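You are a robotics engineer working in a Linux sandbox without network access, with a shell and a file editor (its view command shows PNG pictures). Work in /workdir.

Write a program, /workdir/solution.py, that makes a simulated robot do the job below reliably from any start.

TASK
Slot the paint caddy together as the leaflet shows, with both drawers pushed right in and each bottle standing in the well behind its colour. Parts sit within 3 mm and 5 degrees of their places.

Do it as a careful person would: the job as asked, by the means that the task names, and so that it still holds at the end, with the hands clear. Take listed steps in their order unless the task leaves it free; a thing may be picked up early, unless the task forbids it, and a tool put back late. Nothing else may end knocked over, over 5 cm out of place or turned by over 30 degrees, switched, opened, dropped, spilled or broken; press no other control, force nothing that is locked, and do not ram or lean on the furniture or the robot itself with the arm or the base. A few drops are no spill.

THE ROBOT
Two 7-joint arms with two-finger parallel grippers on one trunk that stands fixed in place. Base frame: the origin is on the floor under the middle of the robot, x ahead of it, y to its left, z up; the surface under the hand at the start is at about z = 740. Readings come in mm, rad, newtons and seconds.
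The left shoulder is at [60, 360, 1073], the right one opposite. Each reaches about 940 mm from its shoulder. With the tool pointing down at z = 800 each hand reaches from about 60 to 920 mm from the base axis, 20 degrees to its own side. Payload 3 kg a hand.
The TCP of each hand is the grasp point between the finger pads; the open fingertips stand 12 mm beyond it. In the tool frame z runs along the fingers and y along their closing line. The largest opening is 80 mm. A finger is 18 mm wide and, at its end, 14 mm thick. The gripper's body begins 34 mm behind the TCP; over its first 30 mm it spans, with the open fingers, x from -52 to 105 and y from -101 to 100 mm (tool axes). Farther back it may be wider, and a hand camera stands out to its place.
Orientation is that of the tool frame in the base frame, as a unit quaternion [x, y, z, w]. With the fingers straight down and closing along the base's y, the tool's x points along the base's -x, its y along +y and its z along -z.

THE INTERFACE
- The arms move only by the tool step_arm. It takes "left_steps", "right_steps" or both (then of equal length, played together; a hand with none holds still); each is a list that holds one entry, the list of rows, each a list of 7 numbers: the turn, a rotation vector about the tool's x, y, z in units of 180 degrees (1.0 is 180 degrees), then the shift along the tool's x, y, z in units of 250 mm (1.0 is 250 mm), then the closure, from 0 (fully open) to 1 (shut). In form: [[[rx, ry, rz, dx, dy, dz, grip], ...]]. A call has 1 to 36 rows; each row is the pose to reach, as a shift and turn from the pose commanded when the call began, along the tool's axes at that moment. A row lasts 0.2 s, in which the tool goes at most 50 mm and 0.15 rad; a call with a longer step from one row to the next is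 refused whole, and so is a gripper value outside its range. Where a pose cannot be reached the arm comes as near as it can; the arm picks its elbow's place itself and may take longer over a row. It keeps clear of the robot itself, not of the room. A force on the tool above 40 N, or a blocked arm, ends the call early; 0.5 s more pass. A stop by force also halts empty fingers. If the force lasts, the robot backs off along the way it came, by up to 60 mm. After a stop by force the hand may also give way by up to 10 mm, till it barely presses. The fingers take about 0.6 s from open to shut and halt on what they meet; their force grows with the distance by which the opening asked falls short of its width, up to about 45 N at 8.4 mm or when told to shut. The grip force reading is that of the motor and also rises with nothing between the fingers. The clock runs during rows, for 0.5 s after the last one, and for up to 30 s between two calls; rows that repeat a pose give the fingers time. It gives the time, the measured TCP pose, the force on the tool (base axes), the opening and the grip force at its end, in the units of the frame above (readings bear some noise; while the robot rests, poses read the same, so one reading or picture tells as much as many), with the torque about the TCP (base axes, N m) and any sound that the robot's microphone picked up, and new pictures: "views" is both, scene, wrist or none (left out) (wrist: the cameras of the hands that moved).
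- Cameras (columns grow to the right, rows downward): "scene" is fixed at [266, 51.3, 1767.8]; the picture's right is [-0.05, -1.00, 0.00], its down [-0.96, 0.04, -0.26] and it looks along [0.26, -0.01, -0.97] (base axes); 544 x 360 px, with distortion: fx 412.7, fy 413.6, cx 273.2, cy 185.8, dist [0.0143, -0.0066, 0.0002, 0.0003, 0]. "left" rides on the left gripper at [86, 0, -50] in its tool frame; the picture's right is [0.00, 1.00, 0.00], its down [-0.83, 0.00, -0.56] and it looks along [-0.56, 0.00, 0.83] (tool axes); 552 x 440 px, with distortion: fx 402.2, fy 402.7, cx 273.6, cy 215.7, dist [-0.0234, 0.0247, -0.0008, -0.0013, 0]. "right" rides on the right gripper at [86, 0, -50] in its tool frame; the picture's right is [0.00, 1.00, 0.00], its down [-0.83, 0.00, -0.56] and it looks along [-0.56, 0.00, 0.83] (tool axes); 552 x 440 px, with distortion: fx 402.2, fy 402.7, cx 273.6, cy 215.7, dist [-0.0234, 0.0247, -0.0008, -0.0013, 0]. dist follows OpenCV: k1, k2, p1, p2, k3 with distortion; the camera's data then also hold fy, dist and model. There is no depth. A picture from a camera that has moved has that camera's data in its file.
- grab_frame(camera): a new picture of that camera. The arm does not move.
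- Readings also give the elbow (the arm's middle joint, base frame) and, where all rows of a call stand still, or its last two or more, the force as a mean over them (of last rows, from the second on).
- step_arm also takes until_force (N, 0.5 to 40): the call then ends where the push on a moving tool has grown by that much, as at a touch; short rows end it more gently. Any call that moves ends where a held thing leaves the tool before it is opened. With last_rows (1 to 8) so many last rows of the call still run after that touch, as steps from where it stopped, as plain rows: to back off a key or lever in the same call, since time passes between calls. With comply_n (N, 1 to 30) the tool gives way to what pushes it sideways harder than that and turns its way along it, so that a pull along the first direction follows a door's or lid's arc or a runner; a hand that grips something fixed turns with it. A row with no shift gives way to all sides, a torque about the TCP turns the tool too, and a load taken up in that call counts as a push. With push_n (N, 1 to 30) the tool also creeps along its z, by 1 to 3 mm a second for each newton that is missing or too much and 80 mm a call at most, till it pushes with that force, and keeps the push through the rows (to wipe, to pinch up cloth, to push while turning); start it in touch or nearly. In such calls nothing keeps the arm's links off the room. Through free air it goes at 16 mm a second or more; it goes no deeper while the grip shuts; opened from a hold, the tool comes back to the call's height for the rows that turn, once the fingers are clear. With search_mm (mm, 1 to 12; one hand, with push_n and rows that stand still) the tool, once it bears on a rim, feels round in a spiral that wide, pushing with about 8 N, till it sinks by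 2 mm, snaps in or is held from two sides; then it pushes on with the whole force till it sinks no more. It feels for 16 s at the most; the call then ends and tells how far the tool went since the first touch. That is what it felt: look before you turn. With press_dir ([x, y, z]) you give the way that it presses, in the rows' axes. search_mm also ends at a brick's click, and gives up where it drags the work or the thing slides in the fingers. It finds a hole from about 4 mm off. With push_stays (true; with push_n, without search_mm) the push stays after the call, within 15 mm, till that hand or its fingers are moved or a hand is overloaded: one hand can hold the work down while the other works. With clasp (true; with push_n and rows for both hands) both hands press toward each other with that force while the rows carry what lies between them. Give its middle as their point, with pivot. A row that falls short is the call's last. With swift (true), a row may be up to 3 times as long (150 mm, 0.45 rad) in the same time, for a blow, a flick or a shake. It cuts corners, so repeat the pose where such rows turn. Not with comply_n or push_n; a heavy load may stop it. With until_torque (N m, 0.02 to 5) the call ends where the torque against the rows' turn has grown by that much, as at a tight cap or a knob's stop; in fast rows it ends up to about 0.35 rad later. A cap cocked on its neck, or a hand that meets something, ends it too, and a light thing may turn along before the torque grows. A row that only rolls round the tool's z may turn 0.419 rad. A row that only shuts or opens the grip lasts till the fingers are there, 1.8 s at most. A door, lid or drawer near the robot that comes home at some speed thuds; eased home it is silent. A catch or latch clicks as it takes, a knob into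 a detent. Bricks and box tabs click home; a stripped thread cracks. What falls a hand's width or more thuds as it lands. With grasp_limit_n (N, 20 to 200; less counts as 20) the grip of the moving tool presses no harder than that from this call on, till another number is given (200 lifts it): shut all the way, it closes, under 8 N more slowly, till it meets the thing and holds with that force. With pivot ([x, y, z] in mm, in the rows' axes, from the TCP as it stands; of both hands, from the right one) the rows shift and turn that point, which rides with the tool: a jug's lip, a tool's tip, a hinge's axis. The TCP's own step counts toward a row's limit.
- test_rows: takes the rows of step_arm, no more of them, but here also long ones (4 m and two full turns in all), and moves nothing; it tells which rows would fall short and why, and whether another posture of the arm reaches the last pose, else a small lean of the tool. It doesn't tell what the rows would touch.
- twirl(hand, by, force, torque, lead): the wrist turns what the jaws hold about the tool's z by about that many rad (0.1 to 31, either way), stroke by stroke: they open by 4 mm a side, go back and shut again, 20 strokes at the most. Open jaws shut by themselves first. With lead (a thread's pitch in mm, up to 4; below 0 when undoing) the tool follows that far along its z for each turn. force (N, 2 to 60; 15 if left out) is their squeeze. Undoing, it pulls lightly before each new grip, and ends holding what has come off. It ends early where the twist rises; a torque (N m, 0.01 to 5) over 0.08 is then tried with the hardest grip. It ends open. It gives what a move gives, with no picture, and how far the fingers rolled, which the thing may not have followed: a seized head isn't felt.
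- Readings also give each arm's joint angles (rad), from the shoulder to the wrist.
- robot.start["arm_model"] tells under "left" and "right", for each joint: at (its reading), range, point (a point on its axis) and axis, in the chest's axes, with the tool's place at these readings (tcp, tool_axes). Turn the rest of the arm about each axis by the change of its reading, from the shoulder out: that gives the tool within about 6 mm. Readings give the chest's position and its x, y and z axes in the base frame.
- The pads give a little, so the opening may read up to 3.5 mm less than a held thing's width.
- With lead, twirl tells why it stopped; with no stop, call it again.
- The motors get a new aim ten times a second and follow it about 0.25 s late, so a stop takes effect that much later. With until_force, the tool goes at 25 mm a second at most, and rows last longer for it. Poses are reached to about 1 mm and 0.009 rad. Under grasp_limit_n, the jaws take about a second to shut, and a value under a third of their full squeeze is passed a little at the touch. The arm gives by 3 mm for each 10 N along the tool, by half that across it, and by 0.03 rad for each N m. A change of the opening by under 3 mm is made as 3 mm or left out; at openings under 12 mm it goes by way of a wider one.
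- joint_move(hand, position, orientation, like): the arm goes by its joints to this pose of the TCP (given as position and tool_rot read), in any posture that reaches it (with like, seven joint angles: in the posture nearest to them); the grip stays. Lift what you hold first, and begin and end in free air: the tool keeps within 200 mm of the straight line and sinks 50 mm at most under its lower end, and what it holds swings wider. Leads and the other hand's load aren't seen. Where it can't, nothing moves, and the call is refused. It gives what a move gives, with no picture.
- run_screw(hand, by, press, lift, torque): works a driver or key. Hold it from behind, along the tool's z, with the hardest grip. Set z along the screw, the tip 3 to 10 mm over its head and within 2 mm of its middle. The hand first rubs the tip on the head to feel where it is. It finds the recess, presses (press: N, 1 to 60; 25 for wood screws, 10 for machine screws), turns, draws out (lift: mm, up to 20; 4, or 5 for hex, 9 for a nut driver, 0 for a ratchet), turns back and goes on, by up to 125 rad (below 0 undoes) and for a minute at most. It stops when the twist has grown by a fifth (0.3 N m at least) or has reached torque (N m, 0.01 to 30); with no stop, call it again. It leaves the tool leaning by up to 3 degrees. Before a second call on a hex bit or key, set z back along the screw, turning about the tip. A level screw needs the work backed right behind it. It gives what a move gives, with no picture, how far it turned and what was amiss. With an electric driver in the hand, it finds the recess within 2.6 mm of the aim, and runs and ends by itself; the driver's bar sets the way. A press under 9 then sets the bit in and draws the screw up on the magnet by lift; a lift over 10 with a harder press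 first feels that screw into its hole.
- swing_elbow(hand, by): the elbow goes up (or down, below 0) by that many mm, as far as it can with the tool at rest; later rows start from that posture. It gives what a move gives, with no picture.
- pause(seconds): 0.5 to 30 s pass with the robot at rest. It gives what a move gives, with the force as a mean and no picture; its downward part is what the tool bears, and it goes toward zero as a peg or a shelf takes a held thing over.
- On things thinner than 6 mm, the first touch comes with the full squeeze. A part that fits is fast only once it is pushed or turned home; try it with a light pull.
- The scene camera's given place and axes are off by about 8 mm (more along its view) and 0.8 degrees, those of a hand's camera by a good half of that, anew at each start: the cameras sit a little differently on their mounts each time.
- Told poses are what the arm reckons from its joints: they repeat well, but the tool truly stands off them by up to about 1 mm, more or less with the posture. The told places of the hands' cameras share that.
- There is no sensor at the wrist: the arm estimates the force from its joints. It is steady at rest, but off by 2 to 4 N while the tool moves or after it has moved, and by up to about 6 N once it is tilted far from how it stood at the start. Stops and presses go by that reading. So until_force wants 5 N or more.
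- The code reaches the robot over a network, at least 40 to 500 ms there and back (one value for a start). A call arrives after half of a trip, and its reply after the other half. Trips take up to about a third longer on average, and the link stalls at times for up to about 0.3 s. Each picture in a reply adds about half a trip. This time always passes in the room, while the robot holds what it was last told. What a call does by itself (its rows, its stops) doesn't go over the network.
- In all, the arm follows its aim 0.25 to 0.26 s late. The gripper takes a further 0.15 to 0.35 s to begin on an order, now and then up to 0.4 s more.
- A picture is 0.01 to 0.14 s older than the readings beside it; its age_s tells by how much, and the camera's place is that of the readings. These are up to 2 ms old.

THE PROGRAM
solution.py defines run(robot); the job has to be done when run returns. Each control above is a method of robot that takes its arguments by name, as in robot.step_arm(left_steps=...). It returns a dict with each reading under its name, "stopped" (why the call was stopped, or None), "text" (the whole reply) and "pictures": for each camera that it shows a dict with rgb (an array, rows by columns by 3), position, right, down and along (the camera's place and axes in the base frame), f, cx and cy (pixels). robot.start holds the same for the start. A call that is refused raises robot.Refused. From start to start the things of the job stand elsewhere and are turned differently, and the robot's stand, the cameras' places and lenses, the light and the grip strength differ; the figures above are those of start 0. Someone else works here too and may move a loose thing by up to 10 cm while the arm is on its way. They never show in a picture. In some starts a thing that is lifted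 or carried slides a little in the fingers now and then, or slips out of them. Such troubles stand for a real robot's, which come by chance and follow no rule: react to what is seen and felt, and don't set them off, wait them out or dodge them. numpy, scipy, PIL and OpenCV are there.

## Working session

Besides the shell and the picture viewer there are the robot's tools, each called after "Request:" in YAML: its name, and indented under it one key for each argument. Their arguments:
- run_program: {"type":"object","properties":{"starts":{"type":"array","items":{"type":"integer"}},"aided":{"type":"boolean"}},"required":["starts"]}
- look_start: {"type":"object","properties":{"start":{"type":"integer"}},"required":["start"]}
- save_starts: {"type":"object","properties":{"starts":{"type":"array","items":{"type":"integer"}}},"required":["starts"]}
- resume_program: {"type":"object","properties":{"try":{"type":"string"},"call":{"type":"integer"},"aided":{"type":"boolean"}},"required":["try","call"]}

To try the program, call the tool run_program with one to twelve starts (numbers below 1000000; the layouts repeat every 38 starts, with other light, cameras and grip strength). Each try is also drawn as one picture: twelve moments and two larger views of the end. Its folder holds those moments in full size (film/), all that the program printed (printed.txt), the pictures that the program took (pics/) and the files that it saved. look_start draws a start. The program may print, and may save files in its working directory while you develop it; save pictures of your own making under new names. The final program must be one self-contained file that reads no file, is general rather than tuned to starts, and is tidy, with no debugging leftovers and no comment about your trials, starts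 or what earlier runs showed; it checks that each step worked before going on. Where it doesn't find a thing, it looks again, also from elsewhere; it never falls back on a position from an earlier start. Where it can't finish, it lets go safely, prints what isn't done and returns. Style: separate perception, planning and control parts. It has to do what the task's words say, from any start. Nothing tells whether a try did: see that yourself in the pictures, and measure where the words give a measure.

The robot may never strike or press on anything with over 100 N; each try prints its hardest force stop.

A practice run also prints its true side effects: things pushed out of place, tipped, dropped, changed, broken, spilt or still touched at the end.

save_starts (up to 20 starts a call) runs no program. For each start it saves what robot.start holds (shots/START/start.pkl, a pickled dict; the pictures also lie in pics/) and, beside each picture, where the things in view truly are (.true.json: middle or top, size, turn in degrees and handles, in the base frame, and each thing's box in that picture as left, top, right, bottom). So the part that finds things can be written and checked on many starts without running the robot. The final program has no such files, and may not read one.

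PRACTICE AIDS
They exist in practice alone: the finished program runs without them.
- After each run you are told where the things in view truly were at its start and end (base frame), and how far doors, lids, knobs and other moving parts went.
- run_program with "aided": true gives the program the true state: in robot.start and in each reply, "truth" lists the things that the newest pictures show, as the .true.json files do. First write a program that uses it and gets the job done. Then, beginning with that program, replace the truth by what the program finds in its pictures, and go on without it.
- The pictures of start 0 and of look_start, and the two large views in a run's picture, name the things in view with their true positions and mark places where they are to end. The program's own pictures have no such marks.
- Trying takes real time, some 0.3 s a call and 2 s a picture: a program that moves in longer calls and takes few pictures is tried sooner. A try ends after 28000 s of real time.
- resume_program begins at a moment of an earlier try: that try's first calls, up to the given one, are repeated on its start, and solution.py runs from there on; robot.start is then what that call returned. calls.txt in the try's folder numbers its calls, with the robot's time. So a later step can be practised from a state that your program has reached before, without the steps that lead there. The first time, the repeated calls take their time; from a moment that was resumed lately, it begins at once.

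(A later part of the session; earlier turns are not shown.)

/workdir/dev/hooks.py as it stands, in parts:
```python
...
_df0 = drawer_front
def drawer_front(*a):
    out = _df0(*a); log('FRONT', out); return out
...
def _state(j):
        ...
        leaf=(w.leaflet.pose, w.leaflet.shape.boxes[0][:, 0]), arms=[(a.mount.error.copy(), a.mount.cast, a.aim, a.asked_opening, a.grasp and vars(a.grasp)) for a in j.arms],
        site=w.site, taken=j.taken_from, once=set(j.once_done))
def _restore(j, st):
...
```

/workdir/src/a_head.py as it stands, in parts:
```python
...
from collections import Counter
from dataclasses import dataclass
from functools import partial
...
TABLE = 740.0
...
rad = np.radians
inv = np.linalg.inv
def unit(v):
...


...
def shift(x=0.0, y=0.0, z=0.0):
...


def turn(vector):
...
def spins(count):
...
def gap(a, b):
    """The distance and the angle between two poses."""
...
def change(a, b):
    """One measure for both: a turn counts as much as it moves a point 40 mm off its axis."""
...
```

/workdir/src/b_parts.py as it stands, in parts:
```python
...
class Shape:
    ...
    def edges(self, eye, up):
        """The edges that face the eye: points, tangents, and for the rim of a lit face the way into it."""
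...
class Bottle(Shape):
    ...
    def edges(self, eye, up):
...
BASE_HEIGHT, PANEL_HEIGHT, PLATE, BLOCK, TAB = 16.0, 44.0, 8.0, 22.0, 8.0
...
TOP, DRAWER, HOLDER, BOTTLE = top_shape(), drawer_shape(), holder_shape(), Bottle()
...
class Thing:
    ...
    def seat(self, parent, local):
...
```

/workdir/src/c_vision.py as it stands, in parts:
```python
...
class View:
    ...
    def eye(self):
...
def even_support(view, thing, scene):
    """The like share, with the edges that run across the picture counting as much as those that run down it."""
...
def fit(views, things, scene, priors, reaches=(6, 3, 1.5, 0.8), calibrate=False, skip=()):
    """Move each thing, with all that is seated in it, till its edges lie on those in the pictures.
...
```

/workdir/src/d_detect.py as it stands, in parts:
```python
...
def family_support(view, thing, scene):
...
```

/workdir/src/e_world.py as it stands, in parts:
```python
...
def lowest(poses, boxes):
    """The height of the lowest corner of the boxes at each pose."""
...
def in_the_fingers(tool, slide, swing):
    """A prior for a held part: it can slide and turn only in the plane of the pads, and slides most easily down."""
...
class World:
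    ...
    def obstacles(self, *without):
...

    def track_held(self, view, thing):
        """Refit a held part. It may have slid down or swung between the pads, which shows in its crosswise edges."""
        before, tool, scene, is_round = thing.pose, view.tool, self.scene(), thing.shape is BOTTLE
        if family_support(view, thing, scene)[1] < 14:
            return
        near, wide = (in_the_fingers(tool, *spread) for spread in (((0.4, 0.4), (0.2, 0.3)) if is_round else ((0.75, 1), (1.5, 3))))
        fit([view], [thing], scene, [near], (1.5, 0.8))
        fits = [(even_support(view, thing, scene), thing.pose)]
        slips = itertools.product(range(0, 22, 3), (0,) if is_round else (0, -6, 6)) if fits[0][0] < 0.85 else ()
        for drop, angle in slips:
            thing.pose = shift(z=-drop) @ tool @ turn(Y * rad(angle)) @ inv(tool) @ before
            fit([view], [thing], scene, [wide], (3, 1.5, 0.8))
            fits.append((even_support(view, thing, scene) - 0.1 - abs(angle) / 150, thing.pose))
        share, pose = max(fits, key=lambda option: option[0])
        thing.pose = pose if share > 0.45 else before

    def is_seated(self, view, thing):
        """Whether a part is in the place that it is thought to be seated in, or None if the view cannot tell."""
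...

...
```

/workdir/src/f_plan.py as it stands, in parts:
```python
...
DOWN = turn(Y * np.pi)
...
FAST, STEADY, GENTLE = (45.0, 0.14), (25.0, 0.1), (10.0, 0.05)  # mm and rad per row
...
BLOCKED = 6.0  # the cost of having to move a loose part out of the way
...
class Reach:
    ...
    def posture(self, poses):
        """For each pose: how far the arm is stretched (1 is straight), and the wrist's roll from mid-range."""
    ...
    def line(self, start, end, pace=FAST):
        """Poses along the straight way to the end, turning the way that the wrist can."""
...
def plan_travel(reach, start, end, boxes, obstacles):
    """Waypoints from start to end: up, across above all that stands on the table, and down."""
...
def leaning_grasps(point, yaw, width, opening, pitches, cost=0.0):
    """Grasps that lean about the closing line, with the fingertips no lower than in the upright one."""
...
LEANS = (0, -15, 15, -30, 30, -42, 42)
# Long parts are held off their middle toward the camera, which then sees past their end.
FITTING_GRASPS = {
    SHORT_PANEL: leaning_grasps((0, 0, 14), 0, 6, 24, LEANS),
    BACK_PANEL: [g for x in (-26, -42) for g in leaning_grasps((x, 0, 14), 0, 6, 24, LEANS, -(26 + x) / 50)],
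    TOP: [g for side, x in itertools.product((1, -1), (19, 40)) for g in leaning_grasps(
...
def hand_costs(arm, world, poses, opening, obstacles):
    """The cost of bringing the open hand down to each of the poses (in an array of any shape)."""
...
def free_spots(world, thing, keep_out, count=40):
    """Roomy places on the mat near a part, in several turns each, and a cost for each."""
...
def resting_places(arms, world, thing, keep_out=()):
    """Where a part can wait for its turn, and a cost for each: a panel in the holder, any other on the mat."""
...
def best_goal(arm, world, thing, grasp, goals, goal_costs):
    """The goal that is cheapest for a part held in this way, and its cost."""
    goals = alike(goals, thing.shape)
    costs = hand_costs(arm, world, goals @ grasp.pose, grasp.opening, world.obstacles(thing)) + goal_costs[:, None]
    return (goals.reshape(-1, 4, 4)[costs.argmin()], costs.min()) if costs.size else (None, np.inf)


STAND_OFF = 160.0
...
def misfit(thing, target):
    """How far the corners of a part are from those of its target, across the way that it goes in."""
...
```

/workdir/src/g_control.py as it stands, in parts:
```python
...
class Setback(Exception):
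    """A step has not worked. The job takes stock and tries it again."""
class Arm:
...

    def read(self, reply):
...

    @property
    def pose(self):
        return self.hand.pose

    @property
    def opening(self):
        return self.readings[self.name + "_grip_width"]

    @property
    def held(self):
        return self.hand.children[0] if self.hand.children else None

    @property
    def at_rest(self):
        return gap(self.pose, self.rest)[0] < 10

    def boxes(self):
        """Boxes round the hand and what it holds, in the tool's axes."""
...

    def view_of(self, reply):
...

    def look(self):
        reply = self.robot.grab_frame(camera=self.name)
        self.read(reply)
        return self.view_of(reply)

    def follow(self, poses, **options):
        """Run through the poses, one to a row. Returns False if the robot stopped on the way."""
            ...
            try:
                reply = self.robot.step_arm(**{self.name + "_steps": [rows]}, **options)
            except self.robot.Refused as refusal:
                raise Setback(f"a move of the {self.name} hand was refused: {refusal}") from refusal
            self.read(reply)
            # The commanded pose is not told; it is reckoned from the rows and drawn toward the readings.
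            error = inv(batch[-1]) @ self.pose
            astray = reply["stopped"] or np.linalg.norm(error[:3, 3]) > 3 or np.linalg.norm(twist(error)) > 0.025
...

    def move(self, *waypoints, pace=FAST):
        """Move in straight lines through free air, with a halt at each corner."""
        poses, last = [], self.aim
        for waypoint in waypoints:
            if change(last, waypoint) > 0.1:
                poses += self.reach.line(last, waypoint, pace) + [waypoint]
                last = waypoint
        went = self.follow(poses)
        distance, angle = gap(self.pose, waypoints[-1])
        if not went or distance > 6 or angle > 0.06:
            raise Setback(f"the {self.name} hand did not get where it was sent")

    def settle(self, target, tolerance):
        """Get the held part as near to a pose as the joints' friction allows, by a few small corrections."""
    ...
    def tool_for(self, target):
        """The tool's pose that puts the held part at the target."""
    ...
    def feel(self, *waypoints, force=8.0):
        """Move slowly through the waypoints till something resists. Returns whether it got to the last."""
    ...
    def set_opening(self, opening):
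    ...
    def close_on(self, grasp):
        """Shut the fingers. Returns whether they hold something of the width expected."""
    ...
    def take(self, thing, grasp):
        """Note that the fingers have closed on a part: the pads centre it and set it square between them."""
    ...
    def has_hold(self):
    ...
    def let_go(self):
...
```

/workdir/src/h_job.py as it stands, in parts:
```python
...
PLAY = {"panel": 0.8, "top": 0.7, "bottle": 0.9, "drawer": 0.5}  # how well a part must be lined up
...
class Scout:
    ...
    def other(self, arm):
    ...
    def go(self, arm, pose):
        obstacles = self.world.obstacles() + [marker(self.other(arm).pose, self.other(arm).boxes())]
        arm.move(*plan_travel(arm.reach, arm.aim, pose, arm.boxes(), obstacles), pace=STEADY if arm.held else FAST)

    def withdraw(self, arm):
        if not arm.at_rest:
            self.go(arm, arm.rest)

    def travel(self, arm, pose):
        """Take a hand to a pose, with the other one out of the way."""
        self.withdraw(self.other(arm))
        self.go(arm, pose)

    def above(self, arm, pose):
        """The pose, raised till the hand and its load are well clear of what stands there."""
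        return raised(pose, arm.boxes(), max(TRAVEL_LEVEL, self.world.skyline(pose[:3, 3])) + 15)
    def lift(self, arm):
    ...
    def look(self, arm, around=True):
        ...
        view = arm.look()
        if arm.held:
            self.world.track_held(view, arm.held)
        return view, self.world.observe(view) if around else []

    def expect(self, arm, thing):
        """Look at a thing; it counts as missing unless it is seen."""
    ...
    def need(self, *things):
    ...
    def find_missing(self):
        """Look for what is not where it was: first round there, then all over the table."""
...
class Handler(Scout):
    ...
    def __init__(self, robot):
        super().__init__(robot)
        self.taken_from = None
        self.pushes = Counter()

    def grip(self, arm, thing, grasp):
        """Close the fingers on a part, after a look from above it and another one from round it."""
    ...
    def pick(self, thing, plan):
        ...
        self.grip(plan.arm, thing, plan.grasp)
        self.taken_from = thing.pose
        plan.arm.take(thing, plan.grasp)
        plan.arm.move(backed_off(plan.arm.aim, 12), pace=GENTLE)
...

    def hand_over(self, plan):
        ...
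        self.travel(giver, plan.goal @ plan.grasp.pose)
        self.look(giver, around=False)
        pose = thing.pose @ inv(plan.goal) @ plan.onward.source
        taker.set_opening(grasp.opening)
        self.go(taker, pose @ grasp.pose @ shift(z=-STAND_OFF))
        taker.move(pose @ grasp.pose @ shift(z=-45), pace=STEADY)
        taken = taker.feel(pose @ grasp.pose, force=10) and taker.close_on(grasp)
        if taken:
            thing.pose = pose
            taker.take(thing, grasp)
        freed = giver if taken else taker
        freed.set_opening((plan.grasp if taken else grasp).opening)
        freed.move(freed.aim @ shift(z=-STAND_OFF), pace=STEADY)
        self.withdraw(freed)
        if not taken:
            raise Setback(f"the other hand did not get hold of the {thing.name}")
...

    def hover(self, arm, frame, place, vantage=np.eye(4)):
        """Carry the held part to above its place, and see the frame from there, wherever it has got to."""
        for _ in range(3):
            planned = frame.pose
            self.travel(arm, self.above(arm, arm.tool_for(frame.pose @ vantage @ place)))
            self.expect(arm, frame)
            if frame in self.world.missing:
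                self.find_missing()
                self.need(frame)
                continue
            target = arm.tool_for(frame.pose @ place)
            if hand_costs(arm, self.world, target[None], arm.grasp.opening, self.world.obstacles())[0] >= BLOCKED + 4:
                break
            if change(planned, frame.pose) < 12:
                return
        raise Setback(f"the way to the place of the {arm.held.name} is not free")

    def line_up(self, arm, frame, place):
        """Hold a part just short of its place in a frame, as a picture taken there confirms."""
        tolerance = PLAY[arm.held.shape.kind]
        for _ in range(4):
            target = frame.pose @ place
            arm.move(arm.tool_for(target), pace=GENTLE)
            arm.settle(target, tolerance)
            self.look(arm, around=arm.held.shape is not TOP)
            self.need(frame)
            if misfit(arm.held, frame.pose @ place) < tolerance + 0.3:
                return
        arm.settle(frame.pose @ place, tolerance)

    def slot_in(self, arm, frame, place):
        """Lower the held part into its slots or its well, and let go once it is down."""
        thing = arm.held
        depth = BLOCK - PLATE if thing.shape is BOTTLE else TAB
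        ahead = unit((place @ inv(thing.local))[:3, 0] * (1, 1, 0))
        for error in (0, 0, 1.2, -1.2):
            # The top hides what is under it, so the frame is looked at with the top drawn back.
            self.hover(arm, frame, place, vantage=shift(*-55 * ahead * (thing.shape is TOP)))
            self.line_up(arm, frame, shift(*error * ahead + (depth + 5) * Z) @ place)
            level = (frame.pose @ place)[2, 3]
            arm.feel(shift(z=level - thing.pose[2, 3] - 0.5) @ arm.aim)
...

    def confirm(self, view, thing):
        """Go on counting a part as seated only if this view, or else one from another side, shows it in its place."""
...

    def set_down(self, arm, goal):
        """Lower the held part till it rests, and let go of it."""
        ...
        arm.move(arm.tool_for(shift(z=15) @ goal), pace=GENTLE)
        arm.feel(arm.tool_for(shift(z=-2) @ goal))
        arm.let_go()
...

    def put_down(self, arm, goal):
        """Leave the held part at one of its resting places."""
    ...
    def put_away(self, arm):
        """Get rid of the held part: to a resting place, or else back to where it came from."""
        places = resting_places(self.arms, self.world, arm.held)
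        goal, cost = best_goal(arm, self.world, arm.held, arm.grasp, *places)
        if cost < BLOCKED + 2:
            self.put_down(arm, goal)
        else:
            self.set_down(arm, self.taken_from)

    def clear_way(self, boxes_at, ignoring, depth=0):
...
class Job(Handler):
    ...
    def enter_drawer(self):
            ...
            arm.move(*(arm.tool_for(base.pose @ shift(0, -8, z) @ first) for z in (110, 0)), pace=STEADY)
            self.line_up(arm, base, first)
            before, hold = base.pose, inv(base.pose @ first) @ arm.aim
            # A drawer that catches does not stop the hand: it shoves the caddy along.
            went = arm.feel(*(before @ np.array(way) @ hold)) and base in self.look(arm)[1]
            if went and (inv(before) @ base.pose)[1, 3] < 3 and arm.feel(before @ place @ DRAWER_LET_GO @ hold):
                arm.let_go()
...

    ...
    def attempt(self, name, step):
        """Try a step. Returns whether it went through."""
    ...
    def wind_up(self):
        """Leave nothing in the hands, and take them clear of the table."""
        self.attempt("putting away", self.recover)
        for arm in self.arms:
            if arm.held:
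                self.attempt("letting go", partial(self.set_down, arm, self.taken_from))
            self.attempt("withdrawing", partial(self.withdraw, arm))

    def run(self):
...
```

```bash
cd /workdir && cat dev/tools.py dev/e15.py dev/ov.py dev/e11.py; sed -n '/^def looseness/,$p' src/c_vision.py
```

```text
import glob,pickle,json,sys,os,time
exec(''.join(open(f).read() for f in sorted(glob.glob('/workdir/src/*.py'))))
np.set_printoptions(precision=2,suppress=True,linewidth=160)
def toolpose(r,h): return make_pose(r[h+'_position'],Rotation.from_quat(r[h+'_tool_rot']).as_matrix())
def old_views(run,mounts):
    out=[]
    for p in pickle.load(open(f'/workdir/runs/{run}/shots.pkl','rb')):
        h=p['hand']; v=View(p,mounts[h],toolpose(p['reading'],h),p['reading'][h+'_grip_width']); v.hand=h; v.tag=p['tag']; out.append(v)
    return out
def true_things(lst):
    out=[]
    for t in lst:
        n=t['name']; c=t['centre']; y=rad(t['yaw'])
        for key,sh,z in (('caddy base',BASE,740),('caddy top',TOP,740),('drawer',DRAWER,740),('holder',HOLDER,740),('wash',BOTTLE,740),('short',SHORT_PANEL,778),('back panel',BACK_PANEL,778)):
            if key in n: out.append(Thing(n,sh,flat_pose(c[0],c[1],y,z)))
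    return out
def overlay(view,things,scene=None,k=2,crop=None):
    im=cv2.resize(view.rgb.astype(np.uint8)[...,::-1],None,fx=k,fy=k,interpolation=cv2.INTER_CUBIC)
    for t in things:
        P,N,f,w,lit=find_edges(view,t,scene or things,1.0)
        if not len(P): continue
        for u,ff,ww,l in zip(view.project(P),f,w,lit):
            col=(0,0,255) if ww<.1 or abs(ff)>1.2 else (0,255,0) if l else (255,255,0)
            cv2.circle(im,tuple(np.round(((u+.5)*k-.5)*16).astype(int)),16,col,-1,cv2.LINE_AA,4)
    return im[::-1,::-1]
def show(ims,name='a',cols=2):
    ims=list(ims)
    while len(ims)%cols: ims.append(0*ims[0])
    cv2.imwrite(f'/workdir/tmp/{name}.png',np.vstack([np.hstack(ims[i:i+cols]) for i in range(0,len(ims),cols)]))
def desc(t): return '%s %s yaw %.2f tilt %s'%(t.name,t.pose[:3,3],np.degrees(yaw_of(t.pose)),np.degrees(t.pose[:2,2]))

def load_views(run,mounts=None):
    mounts=mounts or {'left':Mount(),'right':Mount()}; out=[]
    for rec in pickle.load(open(f'/workdir/runs/{run}/views.pkl','rb')):
        h,tag,rgb,told,tool,opening,focal,centre,dist=rec[:9]
        if rgb.ndim==1: rgb=cv2.imdecode(rgb,1)
        v=View.__new__(View); v.rgb=rgb.astype(np.float32); v.told,v.tool,v.opening,v.focal,v.centre,v.distortion=told,tool,opening,focal,centre,dist
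        v.mount=mounts[h]; v.error=np.zeros(6); v.memo={}; v.hand=h; v.tag=tag; v.extra=rec[9:]; out.append(v)
    return out
def start_truth(i):
    tt={}
    for c in ('scene','left','right'):
        for t in json.load(open(f'/workdir/shots/{i%38}/pics/000_{c}.true.json'))['things']: tt[t['name'],tuple(t['centre'])]=t
    return list(tt.values())
class FakeArm:
    def __init__(s,name,st):
        s.name=name; s.reach=Reach(st['arm_model'][name],make_pose(st['chest position']))
ST0=pickle.load(open('/workdir/shots/0/start.pkl','rb'))
def true_world(i):
    tt=start_truth(i); w=World(); T=true_things(tt); w.missing=[]
    by=lambda sh:[t for t in T if t.shape is sh]
    ok=len(by(HOLDER))==1 and len(by(BASE))==1 and len(by(TOP))==1 and len(by(DRAWER))==2 and len(by(BOTTLE))==3
    for mine,sh in (([w.holder],HOLDER),([w.base],BASE),([w.top],TOP),(w.drawers,DRAWER)):
        for k,m in enumerate(mine):
            if k<len(by(sh)): m.pose=by(sh)[k].pose
            else: w.missing.append(m)
    for b in w.bottles:
        c=[t for t in by(BOTTLE) if b.colour in t.name]
        if c: b.pose=c[0].pose
        else: w.missing.append(b)
    dx,dy=DXY[i%38]
    lx,lyaw=LEAF[i%38]; w.leaflet.pose=leaflet_pose(lx,10+dy,lyaw); w.leaflet.shape=leaflet_shape((-240,240))
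    w.bare=(FLOOR_PLAN[...,0]>max(250+dx,280))&(FLOOR_PLAN[...,0]<lx)&(FLOOR_PLAN[...,1]>-500+dy)&(FLOOR_PLAN[...,1]<390+dy)
    return w,ok
DXY={}
for i in range(38):
    for t in start_truth(i):
        for n,c in (('clamp bar',(680,475)),('pink mould half',(580,510)),('model barrel',(475,-615)),('figurine',(565,-605)),('model altar',(655,-610)),('sealed casting stone tub',(950,355))):
            if t['name']==n: DXY[i]=(t['centre'][0]-c[0],t['centre'][1]-c[1])
    DXY.setdefault(i,(50,0))

if os.path.exists('/workdir/tmp/leaf.pkl'): LEAF,DXY=pickle.load(open('/workdir/tmp/leaf.pkl','rb'))
def draw(w,title='',k=.5):
    im=np.full((400,560,3),255,np.uint8); px=lambda P:np.c_[280-P[:,1]*k,(1100-P[:,0])*k].round().astype(np.int32)
    im[tuple(px(FLOOR_PLAN[w.bare]).T[::-1].clip(0,[[399],[559]]))]=200
    for s in (1,-1): cv2.circle(im,tuple(px(np.array([[60,360*s,0]]))[0].tolist()),int(800*k),(255,150,0),1)
    for t in w.scene()+[w.leaflet]:
        col={'red':(0,0,255),'green':(0,160,0),'blue':(255,0,0)}.get(t.colour,(0,0,0))
        for b in t.shape.boxes[:1] if t.shape in (BOTTLE,) else t.shape.boxes:
            P=carry(t.pose,corners([b])); P=P[P[:,2]<900] if t is w.leaflet else P
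            cv2.polylines(im,[cv2.convexHull(px(P))],True,col,1)
        if t.shape in (BASE,TOP,DRAWER): cv2.circle(im,tuple(px(carry(t.pose,[[0,-38,0]]))[0].tolist()),3,(255,0,255),-1)
    cv2.putText(im,title,(5,20),0,.6,(0,0,0)); return im[30:370,60:500] if not title else cv2.putText(im[30:370,60:500].copy(),title,(5,20),0,.6,(0,0,0))

import functools
@functools.cache
def rec_of(run):
    run=sorted(glob.glob(f'/workdir/runs/{run}*'))[-1]; return run,pickle.load(open(run+'/rec.pkl','rb'))
def rec_view(run,n,after=True):
    """view at call n, and the world (before or after the look)"""
    path,rec=rec_of(run); r=[v for v in rec['views'] if v[2]==n][0]
    h,tag,_,told,tool,opening,focal,centre,dist,err,cast,s0,s1,st=r
    v=View.__new__(View); pics=[f for f in sorted(glob.glob(f'{path}/pics/*.png'),key=lambda f:int(os.path.basename(f).split('_')[0])) if 'scene' not in f and not os.path.basename(f).startswith('000')]; pics=pics[len(pics)-len(rec['views']):]
    f=pics[[x[2] for x in rec['views']].index(n)]; assert h in f; v.rgb=cv2.imread(f)[...,::-1].astype(np.float32)
    v.told,v.tool,v.opening,v.focal,v.centre,v.distortion=told,tool,opening,focal,centre,dist
    v.mount=Mount(); v.mount.error=err; v.mount.cast=cast; v.error=np.zeros(6); v.memo={}; v.hand=h; v.tag=tag
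    w=World(); hands=[Thing('right hand',None),Thing('left hand',None)]; allp=w.parts+hands
    for t,(p,loc,ch) in zip(allp,st['parts']): t.parent=None if p is None else allp[p]; t.children=[allp[c] for c in ch]; t.local=loc
    for t,f in zip(allp,st.get('fallen',[])): t.fallen=f
    w.site=st.get('site'); w.missing=[allp[k] for k in st['missing']]; w.bare=np.unpackbits(st['bare'])[:w.bare.size].reshape(w.bare.shape).astype(bool)
    w.leaflet.pose=st['leaf'][0]; w.leaflet.shape=leaflet_shape(tuple(st['leaf'][1])); w.dot_votes=st['votes']
    if after and s1:
        for k,p in sorted(s1,key=lambda kp:w.parts[kp[0]].parent is not None): w.parts[k].pose=p
        w.missing=[t for k,t in enumerate(w.parts) if t.parent is None and k not in dict(s1)]
    return v,w
# held tracking on recorded views, with made-up slides
exec(open('/workdir/dev/tools.py').read())
if len(sys.argv)>3: exec(open(sys.argv[3]).read())
rng=np.random.default_rng(0); out={}; every=int(sys.argv[2])
for path in sorted(glob.glob(f'/workdir/runs/{sys.argv[1]}*')):
    run=os.path.basename(path); rec=rec_of(run)[1]; truth=dict(rec['truth']); n=0
    for r in rec['views']:
        st=r[13]; held=[k for k,(p,_,_) in enumerate(st['parts'][:12]) if p is not None and p>=12]
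        if not held or r[12] is None or r[2] not in truth: continue
        n+=1
        if n%every or (run=='020_start4' and n>10): continue
        v,w=rec_view(run,r[2],False); t=w.parts[held[0]]; p0=t.pose; mid=(t.shape.corners.min(0)+t.shape.corners.max(0))/2
        key={'panel':t.name.split()[0],'bottle':t.colour,'drawer':'drawer','top':'caddy top'}[t.shape.kind]
        T=[x for x in truth[r[2]] if key in x['name']]
        if not T: continue
        T=min(T,key=lambda x:np.linalg.norm(np.array(x['centre'])-carry(p0,mid)))
        e0=(carry(p0,mid)-T['centre'])@v.tool[:3,:3]
        if np.abs(e0).max()>1.6 and run!='020_start4': continue
        row=[]
        for s in (0,rng.uniform(3,16)):
            t.pose=shift(z=s)@p0; t0=time.time(); w.track_held(v,t)
            e=carry(t.pose,mid)-T['centre']; row+=[np.hypot(*e[:2]),abs(e[2])]; dt=time.time()-t0
            if np.hypot(*e[:2])>2 or abs(e[2])>2.5: print(run,r[2],r[1][-14:],t.name,'s %.0f'%s,e.round(1),'%.1fs'%dt,flush=True)
        out.setdefault(t.shape.kind+t.name[0]*(t.shape.kind=='panel'),[]).append(row)
for k,v in out.items(): v=np.array(v); print(k,len(v),'median',np.median(v,0).round(2),'p90',np.percentile(v,90,axis=0).round(2),'max',v.max(0).round(1))
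# ov.py run call [call...] : overlays into tmp/a.png
exec(open('/workdir/dev/tools.py').read())
ns=sys.argv[2:]; k=2 if len(ns)<=1 else 1.4 if len(ns)<=2 else 1; ims=[]
for n in ns:
    v,w=rec_view(sys.argv[1],abs(int(n)),int(n)>0); im=overlay(v,w.scene(),k=k).copy(); cv2.putText(im,v.tag,(4,14),0,.45,(0,255,255)); ims.append(im)
show(ims,cols=min(len(ims),2 if len(ims)<5 else 3))
# true pose of the held part in the tool frame at each look, against the estimate
exec(open('/workdir/dev/tools.py').read())
for path in sorted(glob.glob(f'/workdir/runs/{sys.argv[1]}*')):
    run=os.path.basename(path); rec=rec_of(run)[1]; truth=dict(rec['truth']); last=None
    for r in rec['views']:
        st=r[13]; held=[k for k,(p,_,_) in enumerate(st['parts'][:12]) if p is not None and p>=12]
        if not held or r[12] is None or r[2] not in truth: last=None; continue
        k=held[0]; t=World().parts[k]; pose=dict(r[12])[k]; c=carry(pose,(t.shape.corners.min(0)+t.shape.corners.max(0))/2)
        key={'panel':t.name.split()[0],'bottle':t.colour,'drawer':'drawer','top':'caddy top'}[t.shape.kind]
        T=[x for x in truth[r[2]] if key in x['name']]
        if not T: continue
        T=min(T,key=lambda x:np.linalg.norm(np.array(x['centre'])-c)); e=(c-T['centre'])@r[4][:3,:3]; tilt=np.degrees(np.arccos(abs(pose[2,2])))
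        own=carry(inv(r[4]),T['centre']); moved=0 if last is None else np.linalg.norm(own-last); last=own
        if np.abs(e).max()>2 or abs(tilt-min(T['tilt'],180-T['tilt']))>2.5 or moved>2 or min(T['tilt'],180-T['tilt'])>2: print(run[4:],r[1][:4],r[1][-22:],t.name,'err',e.round(1),'tilt',tilt.round(1),T['tilt'],'moved',round(moved,1),'lean',np.degrees(np.arccos(-r[4][2,2])).round())
def looseness(shifts, turns, axes=np.eye(3)):
    """A prior on a pose as an information matrix, from spreads along and about three axes (mm, degrees)."""
    frame = np.kron(np.eye(2), axes)
    return frame @ np.diag(np.r_[shifts, rad(turns)] ** -2.0) @ frame.T


ON_TABLE = looseness((30, 30, 0.5), (0.15, 0.15, 20))
ROUGHLY_ON_TABLE = looseness((30, 30, 5), (0.7, 0.7, 20))
ANYHOW = looseness((30, 30, 10), (15, 15, 20))


def fit(views, things, scene, priors, reaches=(6, 3, 1.5, 0.8), calibrate=False, skip=()):
    """Move each thing, with all that is seated in it, till its edges lie on those in the pictures.

    With calibrate, the camera's error on its mount and a small error of each view are fitted too.
    Pairs (view, thing) in skip are left out.
    """
    count = len(things)
    if calibrate:
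        priors = [*priors, looseness((6, 6, 6), (0.7, 0.7, 0.7))] + [looseness((0.3,) * 3, (0.04,) * 3)] * len(views)
    starts = [thing.pose for thing in things]
    state = np.zeros((len(priors), 6))
    if calibrate:
        state[count:] = [views[0].mount.error] + [view.error for view in views]
    prior = np.zeros((state.size, state.size))
    for k, block in enumerate(priors):
        prior[6 * k:6 * k + 6, 6 * k:6 * k + 6] = block
    for reach in reaches:
        matches = []
        for (v, view), (t, thing) in itertools.product(enumerate(views), enumerate(things)):
            if (view, thing) not in skip:
                parts = [find_edges(view, member, scene, reach) for member in thing.family()]
                points, normals, found, weight, _ = (np.concatenate(column) for column in zip(*parts))
                if len(points):
                    aims = (view.project(points) * normals).sum(1) + found
                    matches.append((v, t, carry(inv(thing.pose), points), normals, aims, weight))
        for tighten in (1.0, 0.6, 0.4):
            hessian, gradient = prior.copy(), -prior @ state.ravel()
            for v, t, local, normals, aims, weight in matches:
                view, pose, camera = views[v], things[t].pose, views[v].pose
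                points = carry(pose, local)
                seen = carry(inv(camera), points)
                scale = view.focal[0] / seen[:, 2]
                errors = aims - (view.project(points) * normals).sum(1)
                weights = 2 * weight / (1 + (errors / np.maximum(0.5, 0.6 * tighten * reach * scale)) ** 2) ** 2
                pull = scale[:, None] * np.c_[normals, -(normals * seen[:, :2]).sum(1) / seen[:, 2]]
                world = pull @ camera[:3, :3].T
                jacobian, blocks = np.c_[world, np.cross(points - pose[:3, 3], world)], [t]
                if calibrate:
                    own = -np.c_[pull, np.cross(seen, pull)]
                    jacobian, blocks = np.c_[jacobian, own, own], [t, count, count + 1 + v]
                index = (6 * np.array(blocks)[:, None] + np.arange(6)).ravel()
                hessian[np.ix_(index, index)] += jacobian.T @ (weights[:, None] * jacobian)
                gradient[index] += jacobian.T @ (weights * errors)
            state += np.linalg.solve(hessian, gradient).reshape(-1, 6)
            for thing, start, six in zip(things, starts, state):
                thing.pose = make_pose(start[:3, 3] + six[:3], turn(six[3:])[:3, :3] @ start[:3, :3])
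            if calibrate:
                views[0].mount.error = state[count].copy()
                for view, six in zip(views, state[count + 1:]):
                    view.error = six.copy()
```

```bash
cd /workdir && python dev/e11.py 022_start20; python dev/e11.py 022_start22; python dev/ov.py 022_start20 152 193 230 239; sed -n '/^def agreement/,/^def looseness/p' src/c_vision.py | head -70
```

```text
start20 152  rk>pick>hand_over>look back panel err [-2.6 -0.  -8.6] tilt 45.1 135 moved 0 lean 47.0
start20 161  put_away>set_down>look back panel err [ -4.   -1.9 -11.7] tilt 87.0 91 moved 3.3 lean 9.0
start20 185  rk>pick>hand_over>look back panel err [ 0.5  0.1 -0.8] tilt 44.5 136 moved 0 lean 47.0
start20 193  rk>pick>hand_over>look back panel err [-1.1 -0.5 -0.5] tilt 44.4 136 moved 16.2 lean 47.0
start20 230  rk>pick>hand_over>look green bottle err [ 4.2 -0.7  0.2] tilt 29.6 29 moved 0 lean 45.0
start20 239  rk>pick>hand_over>look green bottle err [ 0.2 -0.2  4.3] tilt 29.6 29 moved 33.7 lean 45.0
start22 112  t>slot_in>line_up>look short panel err [ 0.  -0.2 -2.1] tilt 0.5 0 moved 1.2 lean 1.0
start22 114  t>slot_in>line_up>look short panel err [-0.1 -0.2 -2.2] tilt 0.1 1 moved 0.3 lean 1.0
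start22 128  t_in>hover>expect>look back panel err [ 0.   0.6 -2.1] tilt 0.8 0 moved 0 lean 0.0
start22 131  t>slot_in>line_up>look back panel err [ 3.2 -0.1  1.7] tilt 14.2 19 moved 10.5 lean 1.0
start22 136  t_in>hover>expect>look back panel err [ 6.1 -0.4  5.9] tilt 0.8 12 moved 3.6 lean 15.0
start22 138  t_in>hover>expect>look back panel err [ 5.2 -0.1  5.9] tilt 0.7 13 moved 0.7 lean 14.0
start22 141  t_in>hover>expect>look back panel err [ 4.2 -0.7  5.4] tilt 1.0 12 moved 0.8 lean 15.0
start22 144  t_in>hover>expect>look back panel err [ 5.2 -0.7  4.4] tilt 0.5 11 moved 1.5 lean 16.0
start22 147  t_in>hover>expect>look back panel err [ 3.9 -0.6  4. ] tilt 0.9 10 moved 0.8 lean 17.0
start22 150  t_in>hover>expect>look back panel err [ 4.7 -0.4  4.2] tilt 0.8 9 moved 0.3 lean 17.0
start22 152  t_in>hover>expect>look back panel err [ 5.4 -0.7  5.1] tilt 0.7 10 moved 0.5 lean 17.0
start22 154  >attempt>set_down>look back panel err [ 4.6 -0.1  4.7] tilt 0.7 11 moved 0.7 lean 16.0
def agreement(view, thing, scene):
    """For a thing's visible edge points: which the picture shows in their place, which are lit rims, and their normals."""
    points, normals, found, weight, lit = find_edges(view, thing, scene, 1.0)
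    allowed = np.maximum(1.0, 0.6 * view.focal[0] / np.linalg.norm(points - view.eye, axis=1))
    return (weight > 0.1) & (np.abs(found) < allowed), lit, normals


def support(view, thing, scene):
    """The share of a thing's visible edges that the picture shows in their place, and their number."""
    agree, lit, _ = agreement(view, thing, scene)
    counted = agree[lit] if lit.sum() >= 30 else agree
    return (counted.mean() if len(counted) else 0.0), len(counted)


def even_support(view, thing, scene):
    """The like share, with the edges that run across the picture counting as much as those that run down it."""
    agree, _, normals = agreement(view, thing, scene)
    crosswise = np.abs(normals[:, 1]) > 0.7
    return np.mean([agree[group].sum() / (group.sum() + 1) for group in (crosswise, ~crosswise)])


def looseness(shifts, turns, axes=np.eye(3)):
```

View /workdir/tmp/a.png

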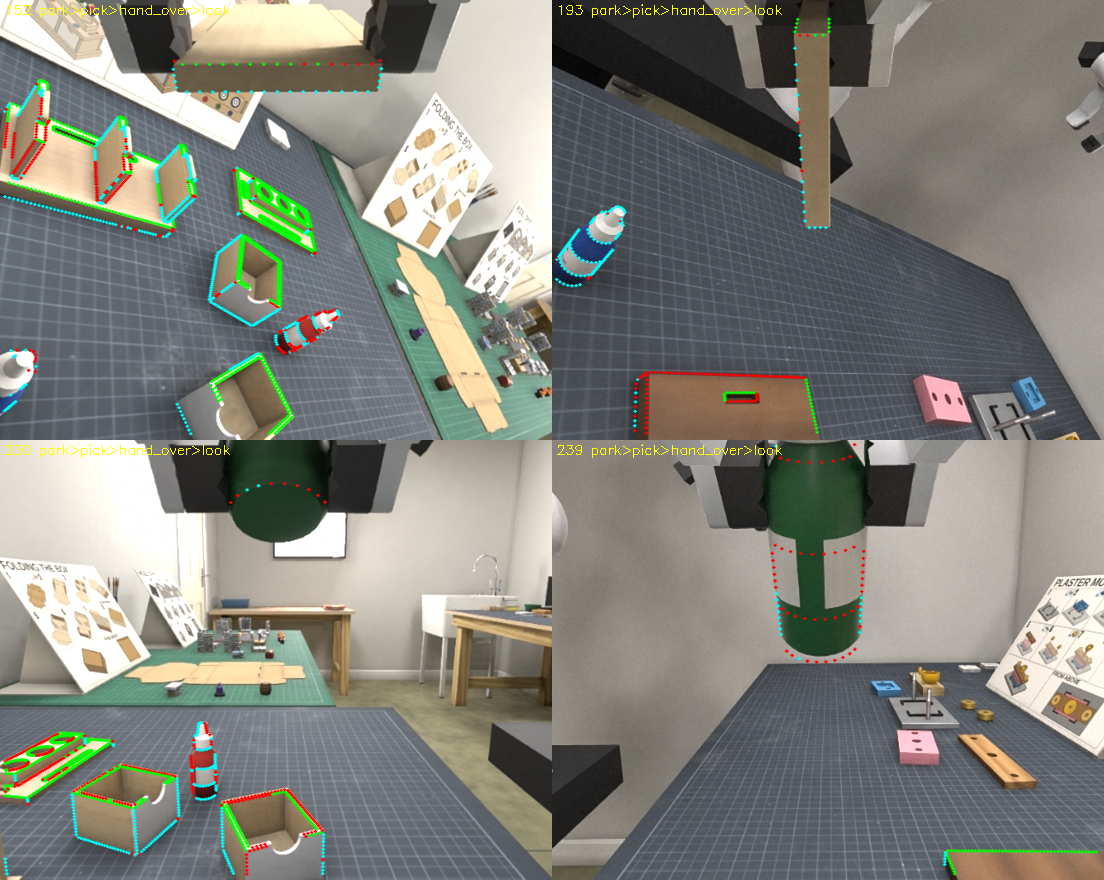

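```bash
cd /workdir && cp -r src tmp/src_ctx6 && python - <<'E'
import re
def sub(f, old, new, n=1):
    s = open(f).read(); assert s.count(old) == n, (f, old, s.count(old)); open(f, 'w').write(s.replace(old, new))
G, H, F, W = 'src/g_control.py', 'src/h_job.py', 'src/f_plan.py', 'src/e_world.py'
# ---- control
sub(G, '''    @property
    def at_rest(self):
        return gap(self.pose, self.rest)[0] < 10
''', '''    @property
    def hold(self):
        """The grasp, as the part now sits in the fingers."""
        return replace(self.grasp, pose=inv(self.held.local))

    @property
    def at_rest(self):
        return gap(self.pose, self.rest)[0] < 10

    @property
    def wound(self):
        """How far the upper arm is turned about itself; with the elbow up this is small."""
        return abs(self.readings[self.name + "_joint angles"][2])
''')
sub('src/a_head.py', 'from dataclasses import dataclass', 'from dataclasses import dataclass, replace')
sub(G, '''    def look(self):
        reply = self.robot.grab_frame(camera=self.name)
        self.read(reply)
        return self.view_of(reply)
''', '''    def command(self, control, **arguments):
        try:
            reply = control(**arguments)
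        except self.robot.Refused as refusal:
            raise Setback(f"the robot refused an order for the {self.name} hand: {refusal}") from refusal
        self.read(reply)
        return reply

    def look(self):
        return self.view_of(self.command(self.robot.grab_frame, camera=self.name))

    def raise_elbow(self):
        """From move to move the elbow drifts to the side, till a joint comes to its end. Bring it back up."""
        if self.wound > 0.4:
            self.command(self.robot.swing_elbow, hand=self.name, by=200)

    def unwind(self):
        """At rest, where there is room for it: go back by the joints to the arm's plain posture."""
        if self.wound > 0.4:
            orientation = Rotation.from_matrix(self.rest[:3, :3]).as_quat().tolist()
            self.command(self.robot.joint_move, hand=self.name, position=self.rest[:3, 3].tolist(), orientation=orientation,
                         like=self.readings["arm_model"][self.name]["at"])
            self.aim = self.pose
''')
sub(G, '''            try:
                reply = self.robot.step_arm(**{self.name + "_steps": [rows]}, **options)
            except self.robot.Refused as refusal:
                raise Setback(f"a move of the {self.name} hand was refused: {refusal}") from refusal
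            self.read(reply)
''', '''            reply = self.command(self.robot.step_arm, **{self.name + "_steps": [rows]}, **options)
''')
sub(G, '''        poses, last = [], self.aim
        for waypoint in waypoints:
            if change(last, waypoint) > 0.1:
                poses += self.reach.line(last, waypoint, pace) + [waypoint]
                last = waypoint
        went = self.follow(poses)
        distance, angle = gap(self.pose, waypoints[-1])
        if not went or distance > 6 or angle > 0.06:
            raise Setback(f"the {self.name} hand did not get where it was sent")
''', '''        for way in (waypoints, waypoints[-1:]):
            legs = [leg for leg in zip((self.aim, *way), way) if change(*leg) > 0.1]
            if not self.follow([pose for leg in legs for pose in (*self.reach.line(*leg, pace), leg[1])]):
                break
            distance, angle = gap(self.pose, way[-1])
            if distance < 6 and angle < 0.06:
                return
            self.raise_elbow()
        raise Setback(f"the {self.name} hand did not get where it was sent")
''')
# ---- scout
sub(H, '''        arm.move(*plan_travel(arm.reach, arm.aim, pose, arm.boxes(), obstacles), pace=STEADY if arm.held else FAST)

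    def withdraw(self, arm):
        if not arm.at_rest:
            self.go(arm, arm.rest)
''', '''        arm.raise_elbow()
        arm.move(*plan_travel(arm.reach, arm.aim, pose, arm.boxes(), obstacles), pace=STEADY if arm.held else FAST)

    def withdraw(self, arm):
        if not arm.at_rest:
            self.go(arm, arm.rest)
            arm.unwind()
''')
sub(H, '''        self.withdraw(self.other(arm))
        self.go(arm, pose)
''', '''        self.withdraw(self.other(arm))
        if arm.wound > np.pi / 2:
            self.withdraw(arm)
        self.go(arm, pose)
''')
# ---- handler
sub(H, '''        self.taken_from = None
        self.pushes = Counter()
''', '''        self.pushes = Counter()
        self.hard_to_place = None  # a held part that has not been got back to a resting place
''')
sub(H, '''        self.taken_from = thing.pose
''', '''        self.hard_to_place = None
''')
sub(H, '''        self.look(giver, around=False)
        pose = thing.pose @ inv(plan.goal) @ plan.onward.source
        taker.set_opening(grasp.opening)
        self.go(taker, pose @ grasp.pose @ shift(z=-STAND_OFF))
        taker.move(pose @ grasp.pose @ shift(z=-45), pace=STEADY)
        taken = taker.feel(pose @ grasp.pose, force=10) and taker.close_on(grasp)
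        if taken:
            thing.pose = pose
            taker.take(thing, grasp)
''', '''        self.look(giver, around=False)
        flip = inv(plan.goal) @ plan.onward.source
        taker.set_opening(grasp.opening)
        self.go(taker, thing.pose @ flip @ grasp.pose @ shift(z=-STAND_OFF))
        for distance in (60, 42):
            taker.move(thing.pose @ flip @ grasp.pose @ shift(z=-distance), pace=STEADY)
            self.world.track_held(taker.look(), thing)
        target = thing.pose @ flip @ grasp.pose
        taker.feel(target @ shift(z=-42), target, force=10)
        taken = gap(taker.pose, target)[0] < 6 and giver.has_hold() and taker.close_on(grasp)
        if taken:
            thing.pose = thing.pose @ flip
            taker.take(thing, grasp)
''')
old = open(H).read()
a, b = old.index('    def hover(self'), old.index('    def confirm(self')
new = '''    def hover(self, arm, frame, place, vantage=np.eye(4)):
        """Carry the held part to above its place, and see the frame from there, wherever it has got to.

        Returns the place, turned about if the part has come to sit in the fingers in a way that needs that.
        """
        planned, turning = None, np.arange(len(arm.held.shape.symmetry)) > 0
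        for _ in range(5):
            goal, cost = best_goal(arm, self.world, arm.held, arm.hold, [frame.pose @ place], turning)
            if cost >= BLOCKED + 4:
                break
            place = inv(frame.pose) @ goal
            if planned is not None and change(planned, arm.tool_for(goal)) < 12:
                return place
            planned = arm.tool_for(goal)
            self.travel(arm, self.above(arm, arm.tool_for(frame.pose @ vantage @ place)))
            self.expect(arm, frame)
            if frame in self.world.missing:
                planned = None
                self.find_missing()
                self.need(frame)
        raise Setback(f"the way to the place of the {arm.held.name} is not free")

    def line_up(self, arm, frame, place):
        """Hold a part just short of its place in a frame. Returns False if a picture there shows it to be far off."""
        tolerance = PLAY[arm.held.shape.kind]
        for _ in range(4):
            target = frame.pose @ place
            arm.move(arm.tool_for(target), pace=GENTLE)
            arm.settle(target, tolerance)
            self.look(arm, around=arm.held.shape is not TOP)
            self.need(frame)
            if misfit(arm.held, frame.pose @ place) < tolerance + 0.3:
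                return True
            if change(arm.held.pose, frame.pose @ place) > 10:
                return False
        arm.settle(frame.pose @ place, tolerance)
        return True

    def slot_in(self, arm, frame, place):
        """Lower the held part into its slots or its well, and let go once it is down."""
        thing = arm.held
        depth = BLOCK - PLATE if thing.shape is BOTTLE else TAB
        ahead = unit((place @ inv(thing.local))[:3, 0] * (1, 1, 0))
        for error in (0, 0, 0, 1.2, -1.2):
            # The top hides what is under it, so the frame is looked at with the top drawn back.
            place = self.hover(arm, frame, place, vantage=shift(*-55 * ahead * (thing.shape is TOP)))
            if self.line_up(arm, frame, shift(*error * ahead + (depth + 5) * Z) @ place):
                level = (frame.pose @ place)[2, 3]
                arm.feel(shift(z=level - thing.pose[2, 3] - 0.5) @ arm.aim)
                if thing.pose[2, 3] - level < depth / 2:
                    arm.let_go()
                    thing.seat(frame, place)
                    self.lift(arm)
                    return self.confirm(self.look(arm)[0], thing)
            arm.move(shift(z=6) @ arm.aim, pace=GENTLE)
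        raise Setback(f"the {thing.name} does not go in")

'''
open(H, 'w').write(old[:a] + new + old[b:])
sub(H, '''        arm.feel(arm.tool_for(shift(z=-2) @ goal))''', '''        arm.feel(arm.tool_for(shift(z=-6) @ goal))''')
sub(H, '''        """Get rid of the held part: to a resting place, or else back to where it came from."""
        places = resting_places(self.arms, self.world, arm.held)
        goal, cost = best_goal(arm, self.world, arm.held, arm.grasp, *places)
        if cost < BLOCKED + 2:
            self.put_down(arm, goal)
        else:
            self.set_down(arm, self.taken_from)
''', '''        """Get rid of the held part: to a resting place, or if that fails, to any free spot."""
        thing, second_try = arm.held, arm.held is self.hard_to_place
        self.hard_to_place = thing
        goal, cost = best_goal(arm, self.world, thing, arm.hold, *resting_places(self.arms, self.world, thing))
        if cost < BLOCKED + 2 and not second_try:
            self.put_down(arm, goal)
        else:
            self.set_down(arm, plan_laying_down(arm, self.world))
''')
sub(H, '''            self.line_up(arm, base, first)
            before, hold = base.pose, inv(base.pose @ first) @ arm.aim
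            # A drawer that catches does not stop the hand: it shoves the caddy along.
            went = arm.feel(*(before @ np.array(way) @ hold)) and base in self.look(arm)[1]
''', '''            if not self.line_up(arm, base, first):
                arm.move(base.pose @ shift(y=-8) @ inv(base.pose) @ arm.aim, pace=GENTLE)
                continue
            before, hold = base.pose, inv(base.pose @ first) @ arm.aim
            # A drawer that catches does not stop the hand: it shoves the caddy along.
            went = arm.feel(*(before @ np.array(way) @ hold)) and base in self.look(arm)[1]
''')
sub(H, '''            if arm.held:
                self.attempt("letting go", partial(self.set_down, arm, self.taken_from))
            self.attempt("withdrawing", partial(self.withdraw, arm))
''', '''            self.attempt("withdrawing", partial(self.withdraw, arm))
''')
sub(H, '''        self.attempt("putting away", self.recover)
''', '''        for _ in range(3):
            if self.attempt("putting away", self.recover):
                break
''')
# ---- planning
sub(F, '''    costs = hand_costs(arm, world, goals @ grasp.pose, grasp.opening, world.obstacles(thing)) + goal_costs[:, None]
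    return (goals.reshape(-1, 4, 4)[costs.argmin()], costs.min()) if costs.size else (None, np.inf)
''', '''    if not goals.size:
        return None, np.inf
    costs = hand_costs(arm, world, goals @ grasp.pose, grasp.opening, world.obstacles(thing))
    costs += np.reshape(goal_costs, (len(goals), -1))
    return goals.reshape(-1, 4, 4)[costs.argmin()], costs.min()


def plan_laying_down(arm, world):
    """A pose for the held part just above a free spot, in whatever way it hangs from fingers that point down."""
    spots, costs = free_spots(world, arm.held, ())
    tools = (spots[:, None] @ spins(4) @ DOWN).reshape(-1, 4, 4)
    tools[:, 2, 3] += TABLE + 2 - lowest(tools, arm.boxes())
    costs = np.repeat(costs, 4) + hand_costs(arm, world, tools, arm.grasp.opening, world.obstacles())
    return (tools[costs.argmin()] if len(costs) else arm.pose) @ arm.held.local
''')
sub(F, '''# Long parts are held off their middle toward the camera, which then sees past their end.
''', '''# The top is held off its middle toward the camera, which then sees past its end.
''')
sub(F, '''[g for x in (-26, -42) for g in leaning_grasps((x, 0, 14), 0, 6, 24, LEANS, -(26 + x) / 50)]''',
       '''[g for x in (0, -26, -42) for g in leaning_grasps((x, 0, 14), 0, 6, 24, LEANS, -x / 20)]''')
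# ---- world
old = open(W).read()
a, b = old.index('    def track_held('), old.index('    def is_seated(')
new = '''    def track_held(self, view, thing):
        """Refit a held part. It may have slid down or swung between the pads, which shows in its crosswise edges."""
        before, tool, scene, is_round = thing.pose, thing.parent.pose, self.scene(), thing.shape is BOTTLE
        if family_support(view, thing, scene)[1] < 14:
            return
        near, wide = (in_the_fingers(tool, *spread) for spread in (((0.4, 0.4), (0.2, 0.3)) if is_round else ((0.75, 1), (1.5, 3))))
        fit([view], [thing], scene, [near], (1.5, 0.8))
        fits = [(even_support(view, thing, scene), thing.pose)]
        for drop, angle in likely_slides(tool, before, is_round) if fits[0][0] < 0.85 else ():
            thing.pose = shift(*drop) @ tool @ turn(Y * angle) @ inv(tool) @ before
            fit([view], [thing], scene, [wide], (3, 1.5, 0.8))
            fits.append((even_support(view, thing, scene) - 0.1 - min(abs(angle) / 2.6, 0.06), thing.pose))
        share, pose = max(fits, key=lambda option: option[0])
        thing.pose = pose if share > 0.45 else before

'''
open(W, 'w').write(old[:a] + new + old[b:])
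sub(W, '''def drawer_front(''', '''def likely_slides(tool, pose, is_round):
    """How a part at a pose may have moved in the fingers: pairs of a shift and a swing about the closing line."""
    if is_round:
        return [(-drop * pose[:3, 2], 0.0) for drop in range(-6, 22, 3)]
    across = tool[:3, 1]
    down, lever = unit(across[2] * across - Z), np.cross(Z, (pose - tool)[:3, 3]) @ across
    slides = list(itertools.product(range(0, 22, 3), (0, -6, 6)))
    swings = itertools.product((0, 4), np.sign(lever) * np.arange(-12, 45, 4)) if abs(lever) > 8 else []
    return [(drop * down, rad(angle)) for drop, angle in (*slides, *swings)]


def drawer_front(''')
E
python - <<'E'
import numpy as np
# torque of gravity about 'across' for offset r: (r x -Z).a = (Z x r).a
r=np.array([1.,0,0]);Z=np.array([0,0,1.]);print(np.cross(r,-Z),np.cross(Z,r))
E
cd /workdir; sed -i 's/site=w.site, taken=j.taken_from, /site=w.site, /; s/ j.taken_from = st\[.taken.\] if .once. in st else None;//' dev/hooks.py; grep -n taken dev/hooks.py src/*.py; sed -n 80,116p src/b_parts.py
```

```text
[0. 1. 0.] [0. 1. 0.]
src/e_world.py:89:        taken = [other.local for other in frame.children if other.shape is thing.shape]
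src/e_world.py:90:        return [place for place in places if all(gap(place, pose)[0] > 35 for pose in taken)]
src/f_plan.py:306:    """How to set a loose part down elsewhere: out of the way, or where it can be taken on to one of the goals."""
src/f_plan.py:345:def plan_meeting(giver, taker, given, taken):
src/f_plan.py:347:    down, across = unit(given[:3, 2] + taken[:3, 2]), taker.reach.side * unit(given[:3, 2] - taken[:3, 2])
src/f_plan.py:348:    poses = MEETING_POSES @ inv(make_pose((given + taken)[:3, 3] / 2, np.c_[np.cross(down, across), across, -down]))
src/f_plan.py:350:    for arm, tool in ((giver, given), (taker, taken)):
src/f_plan.py:388:    """How a part that cannot be taken where it lies is pushed along the table with the fingertips."""
src/h_job.py:203:        taken = gap(taker.pose, target)[0] < 6 and giver.has_hold() and taker.close_on(grasp)
src/h_job.py:204:        if taken:
src/h_job.py:207:        freed = giver if taken else taker
src/h_job.py:208:        freed.set_opening((plan.grasp if taken else grasp).opening)
src/h_job.py:211:        if not taken:
src/h_job.py:410:                raise Setback(f"no {things[0].name} is ready to be taken")
        return points[keep], tangents[keep], inward[keep]


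class Bottle(Shape):
    """A turned part, whose edges depend on where it is seen from."""

    PROFILE = np.array([(12, 3), (12, 46), (8, 54), (8.8, 54), (8.8, 64), (5, 67), (3.5, 78)], float)

    def __init__(self):
        super().__init__("bottle", [box(24, 24, (0, 50)), box(18, 18, (50, 65)), box(9, 9, (65, 78))])
        self.hiding = self.boxes * (0.7, 0.7, 1)
        self.landmarks = np.outer((0, 78), Z)
        self.symmetry = spins(24)

    def edges(self, eye, up):
        toward = unit([eye[0], eye[1], 0])
        across = np.cross(Z, toward)
        away = np.hypot(eye[0], eye[1])
        points, tangents = [], []
        for k in (0, 3, 5):
            (r0, z0), (r1, z1) = self.PROFILE[k:k + 2]
            slope = (r1 - r0) / (z1 - z0)
            cosine = (r0 + slope * (eye[2] - z0)) / max(away, 1e-3)
            if abs(cosine) < 0.8:
                for side, z in itertools.product((-1, 1), np.arange(z0 + 1.5, z1 - 1, 2.0)):
                    spoke = cosine * toward + side * np.sqrt(1 - cosine ** 2) * across
                    points.append((r0 + slope * (z - z0)) * spoke + z * Z)
                    tangents.append(unit(slope * spoke + Z))
        for radius, z, side in ((3.5, 78, -1), (9, 64, -1), (9, 54, 1), (12.3, 35, 1), (12.3, 16.8, 1), (12, 2, 1)):
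            for angle in np.linspace(-1, 1, 4 + int(radius / 2)):
                spoke = side * np.cos(angle) * toward + np.sin(angle) * across
                if side < 0 or away > 3 * radius:
                    points.append(radius * spoke + z * Z)
                    tangents.append(np.cross(Z, spoke))
        return np.array(points), np.array(tangents), np.zeros((len(points), 3))
```

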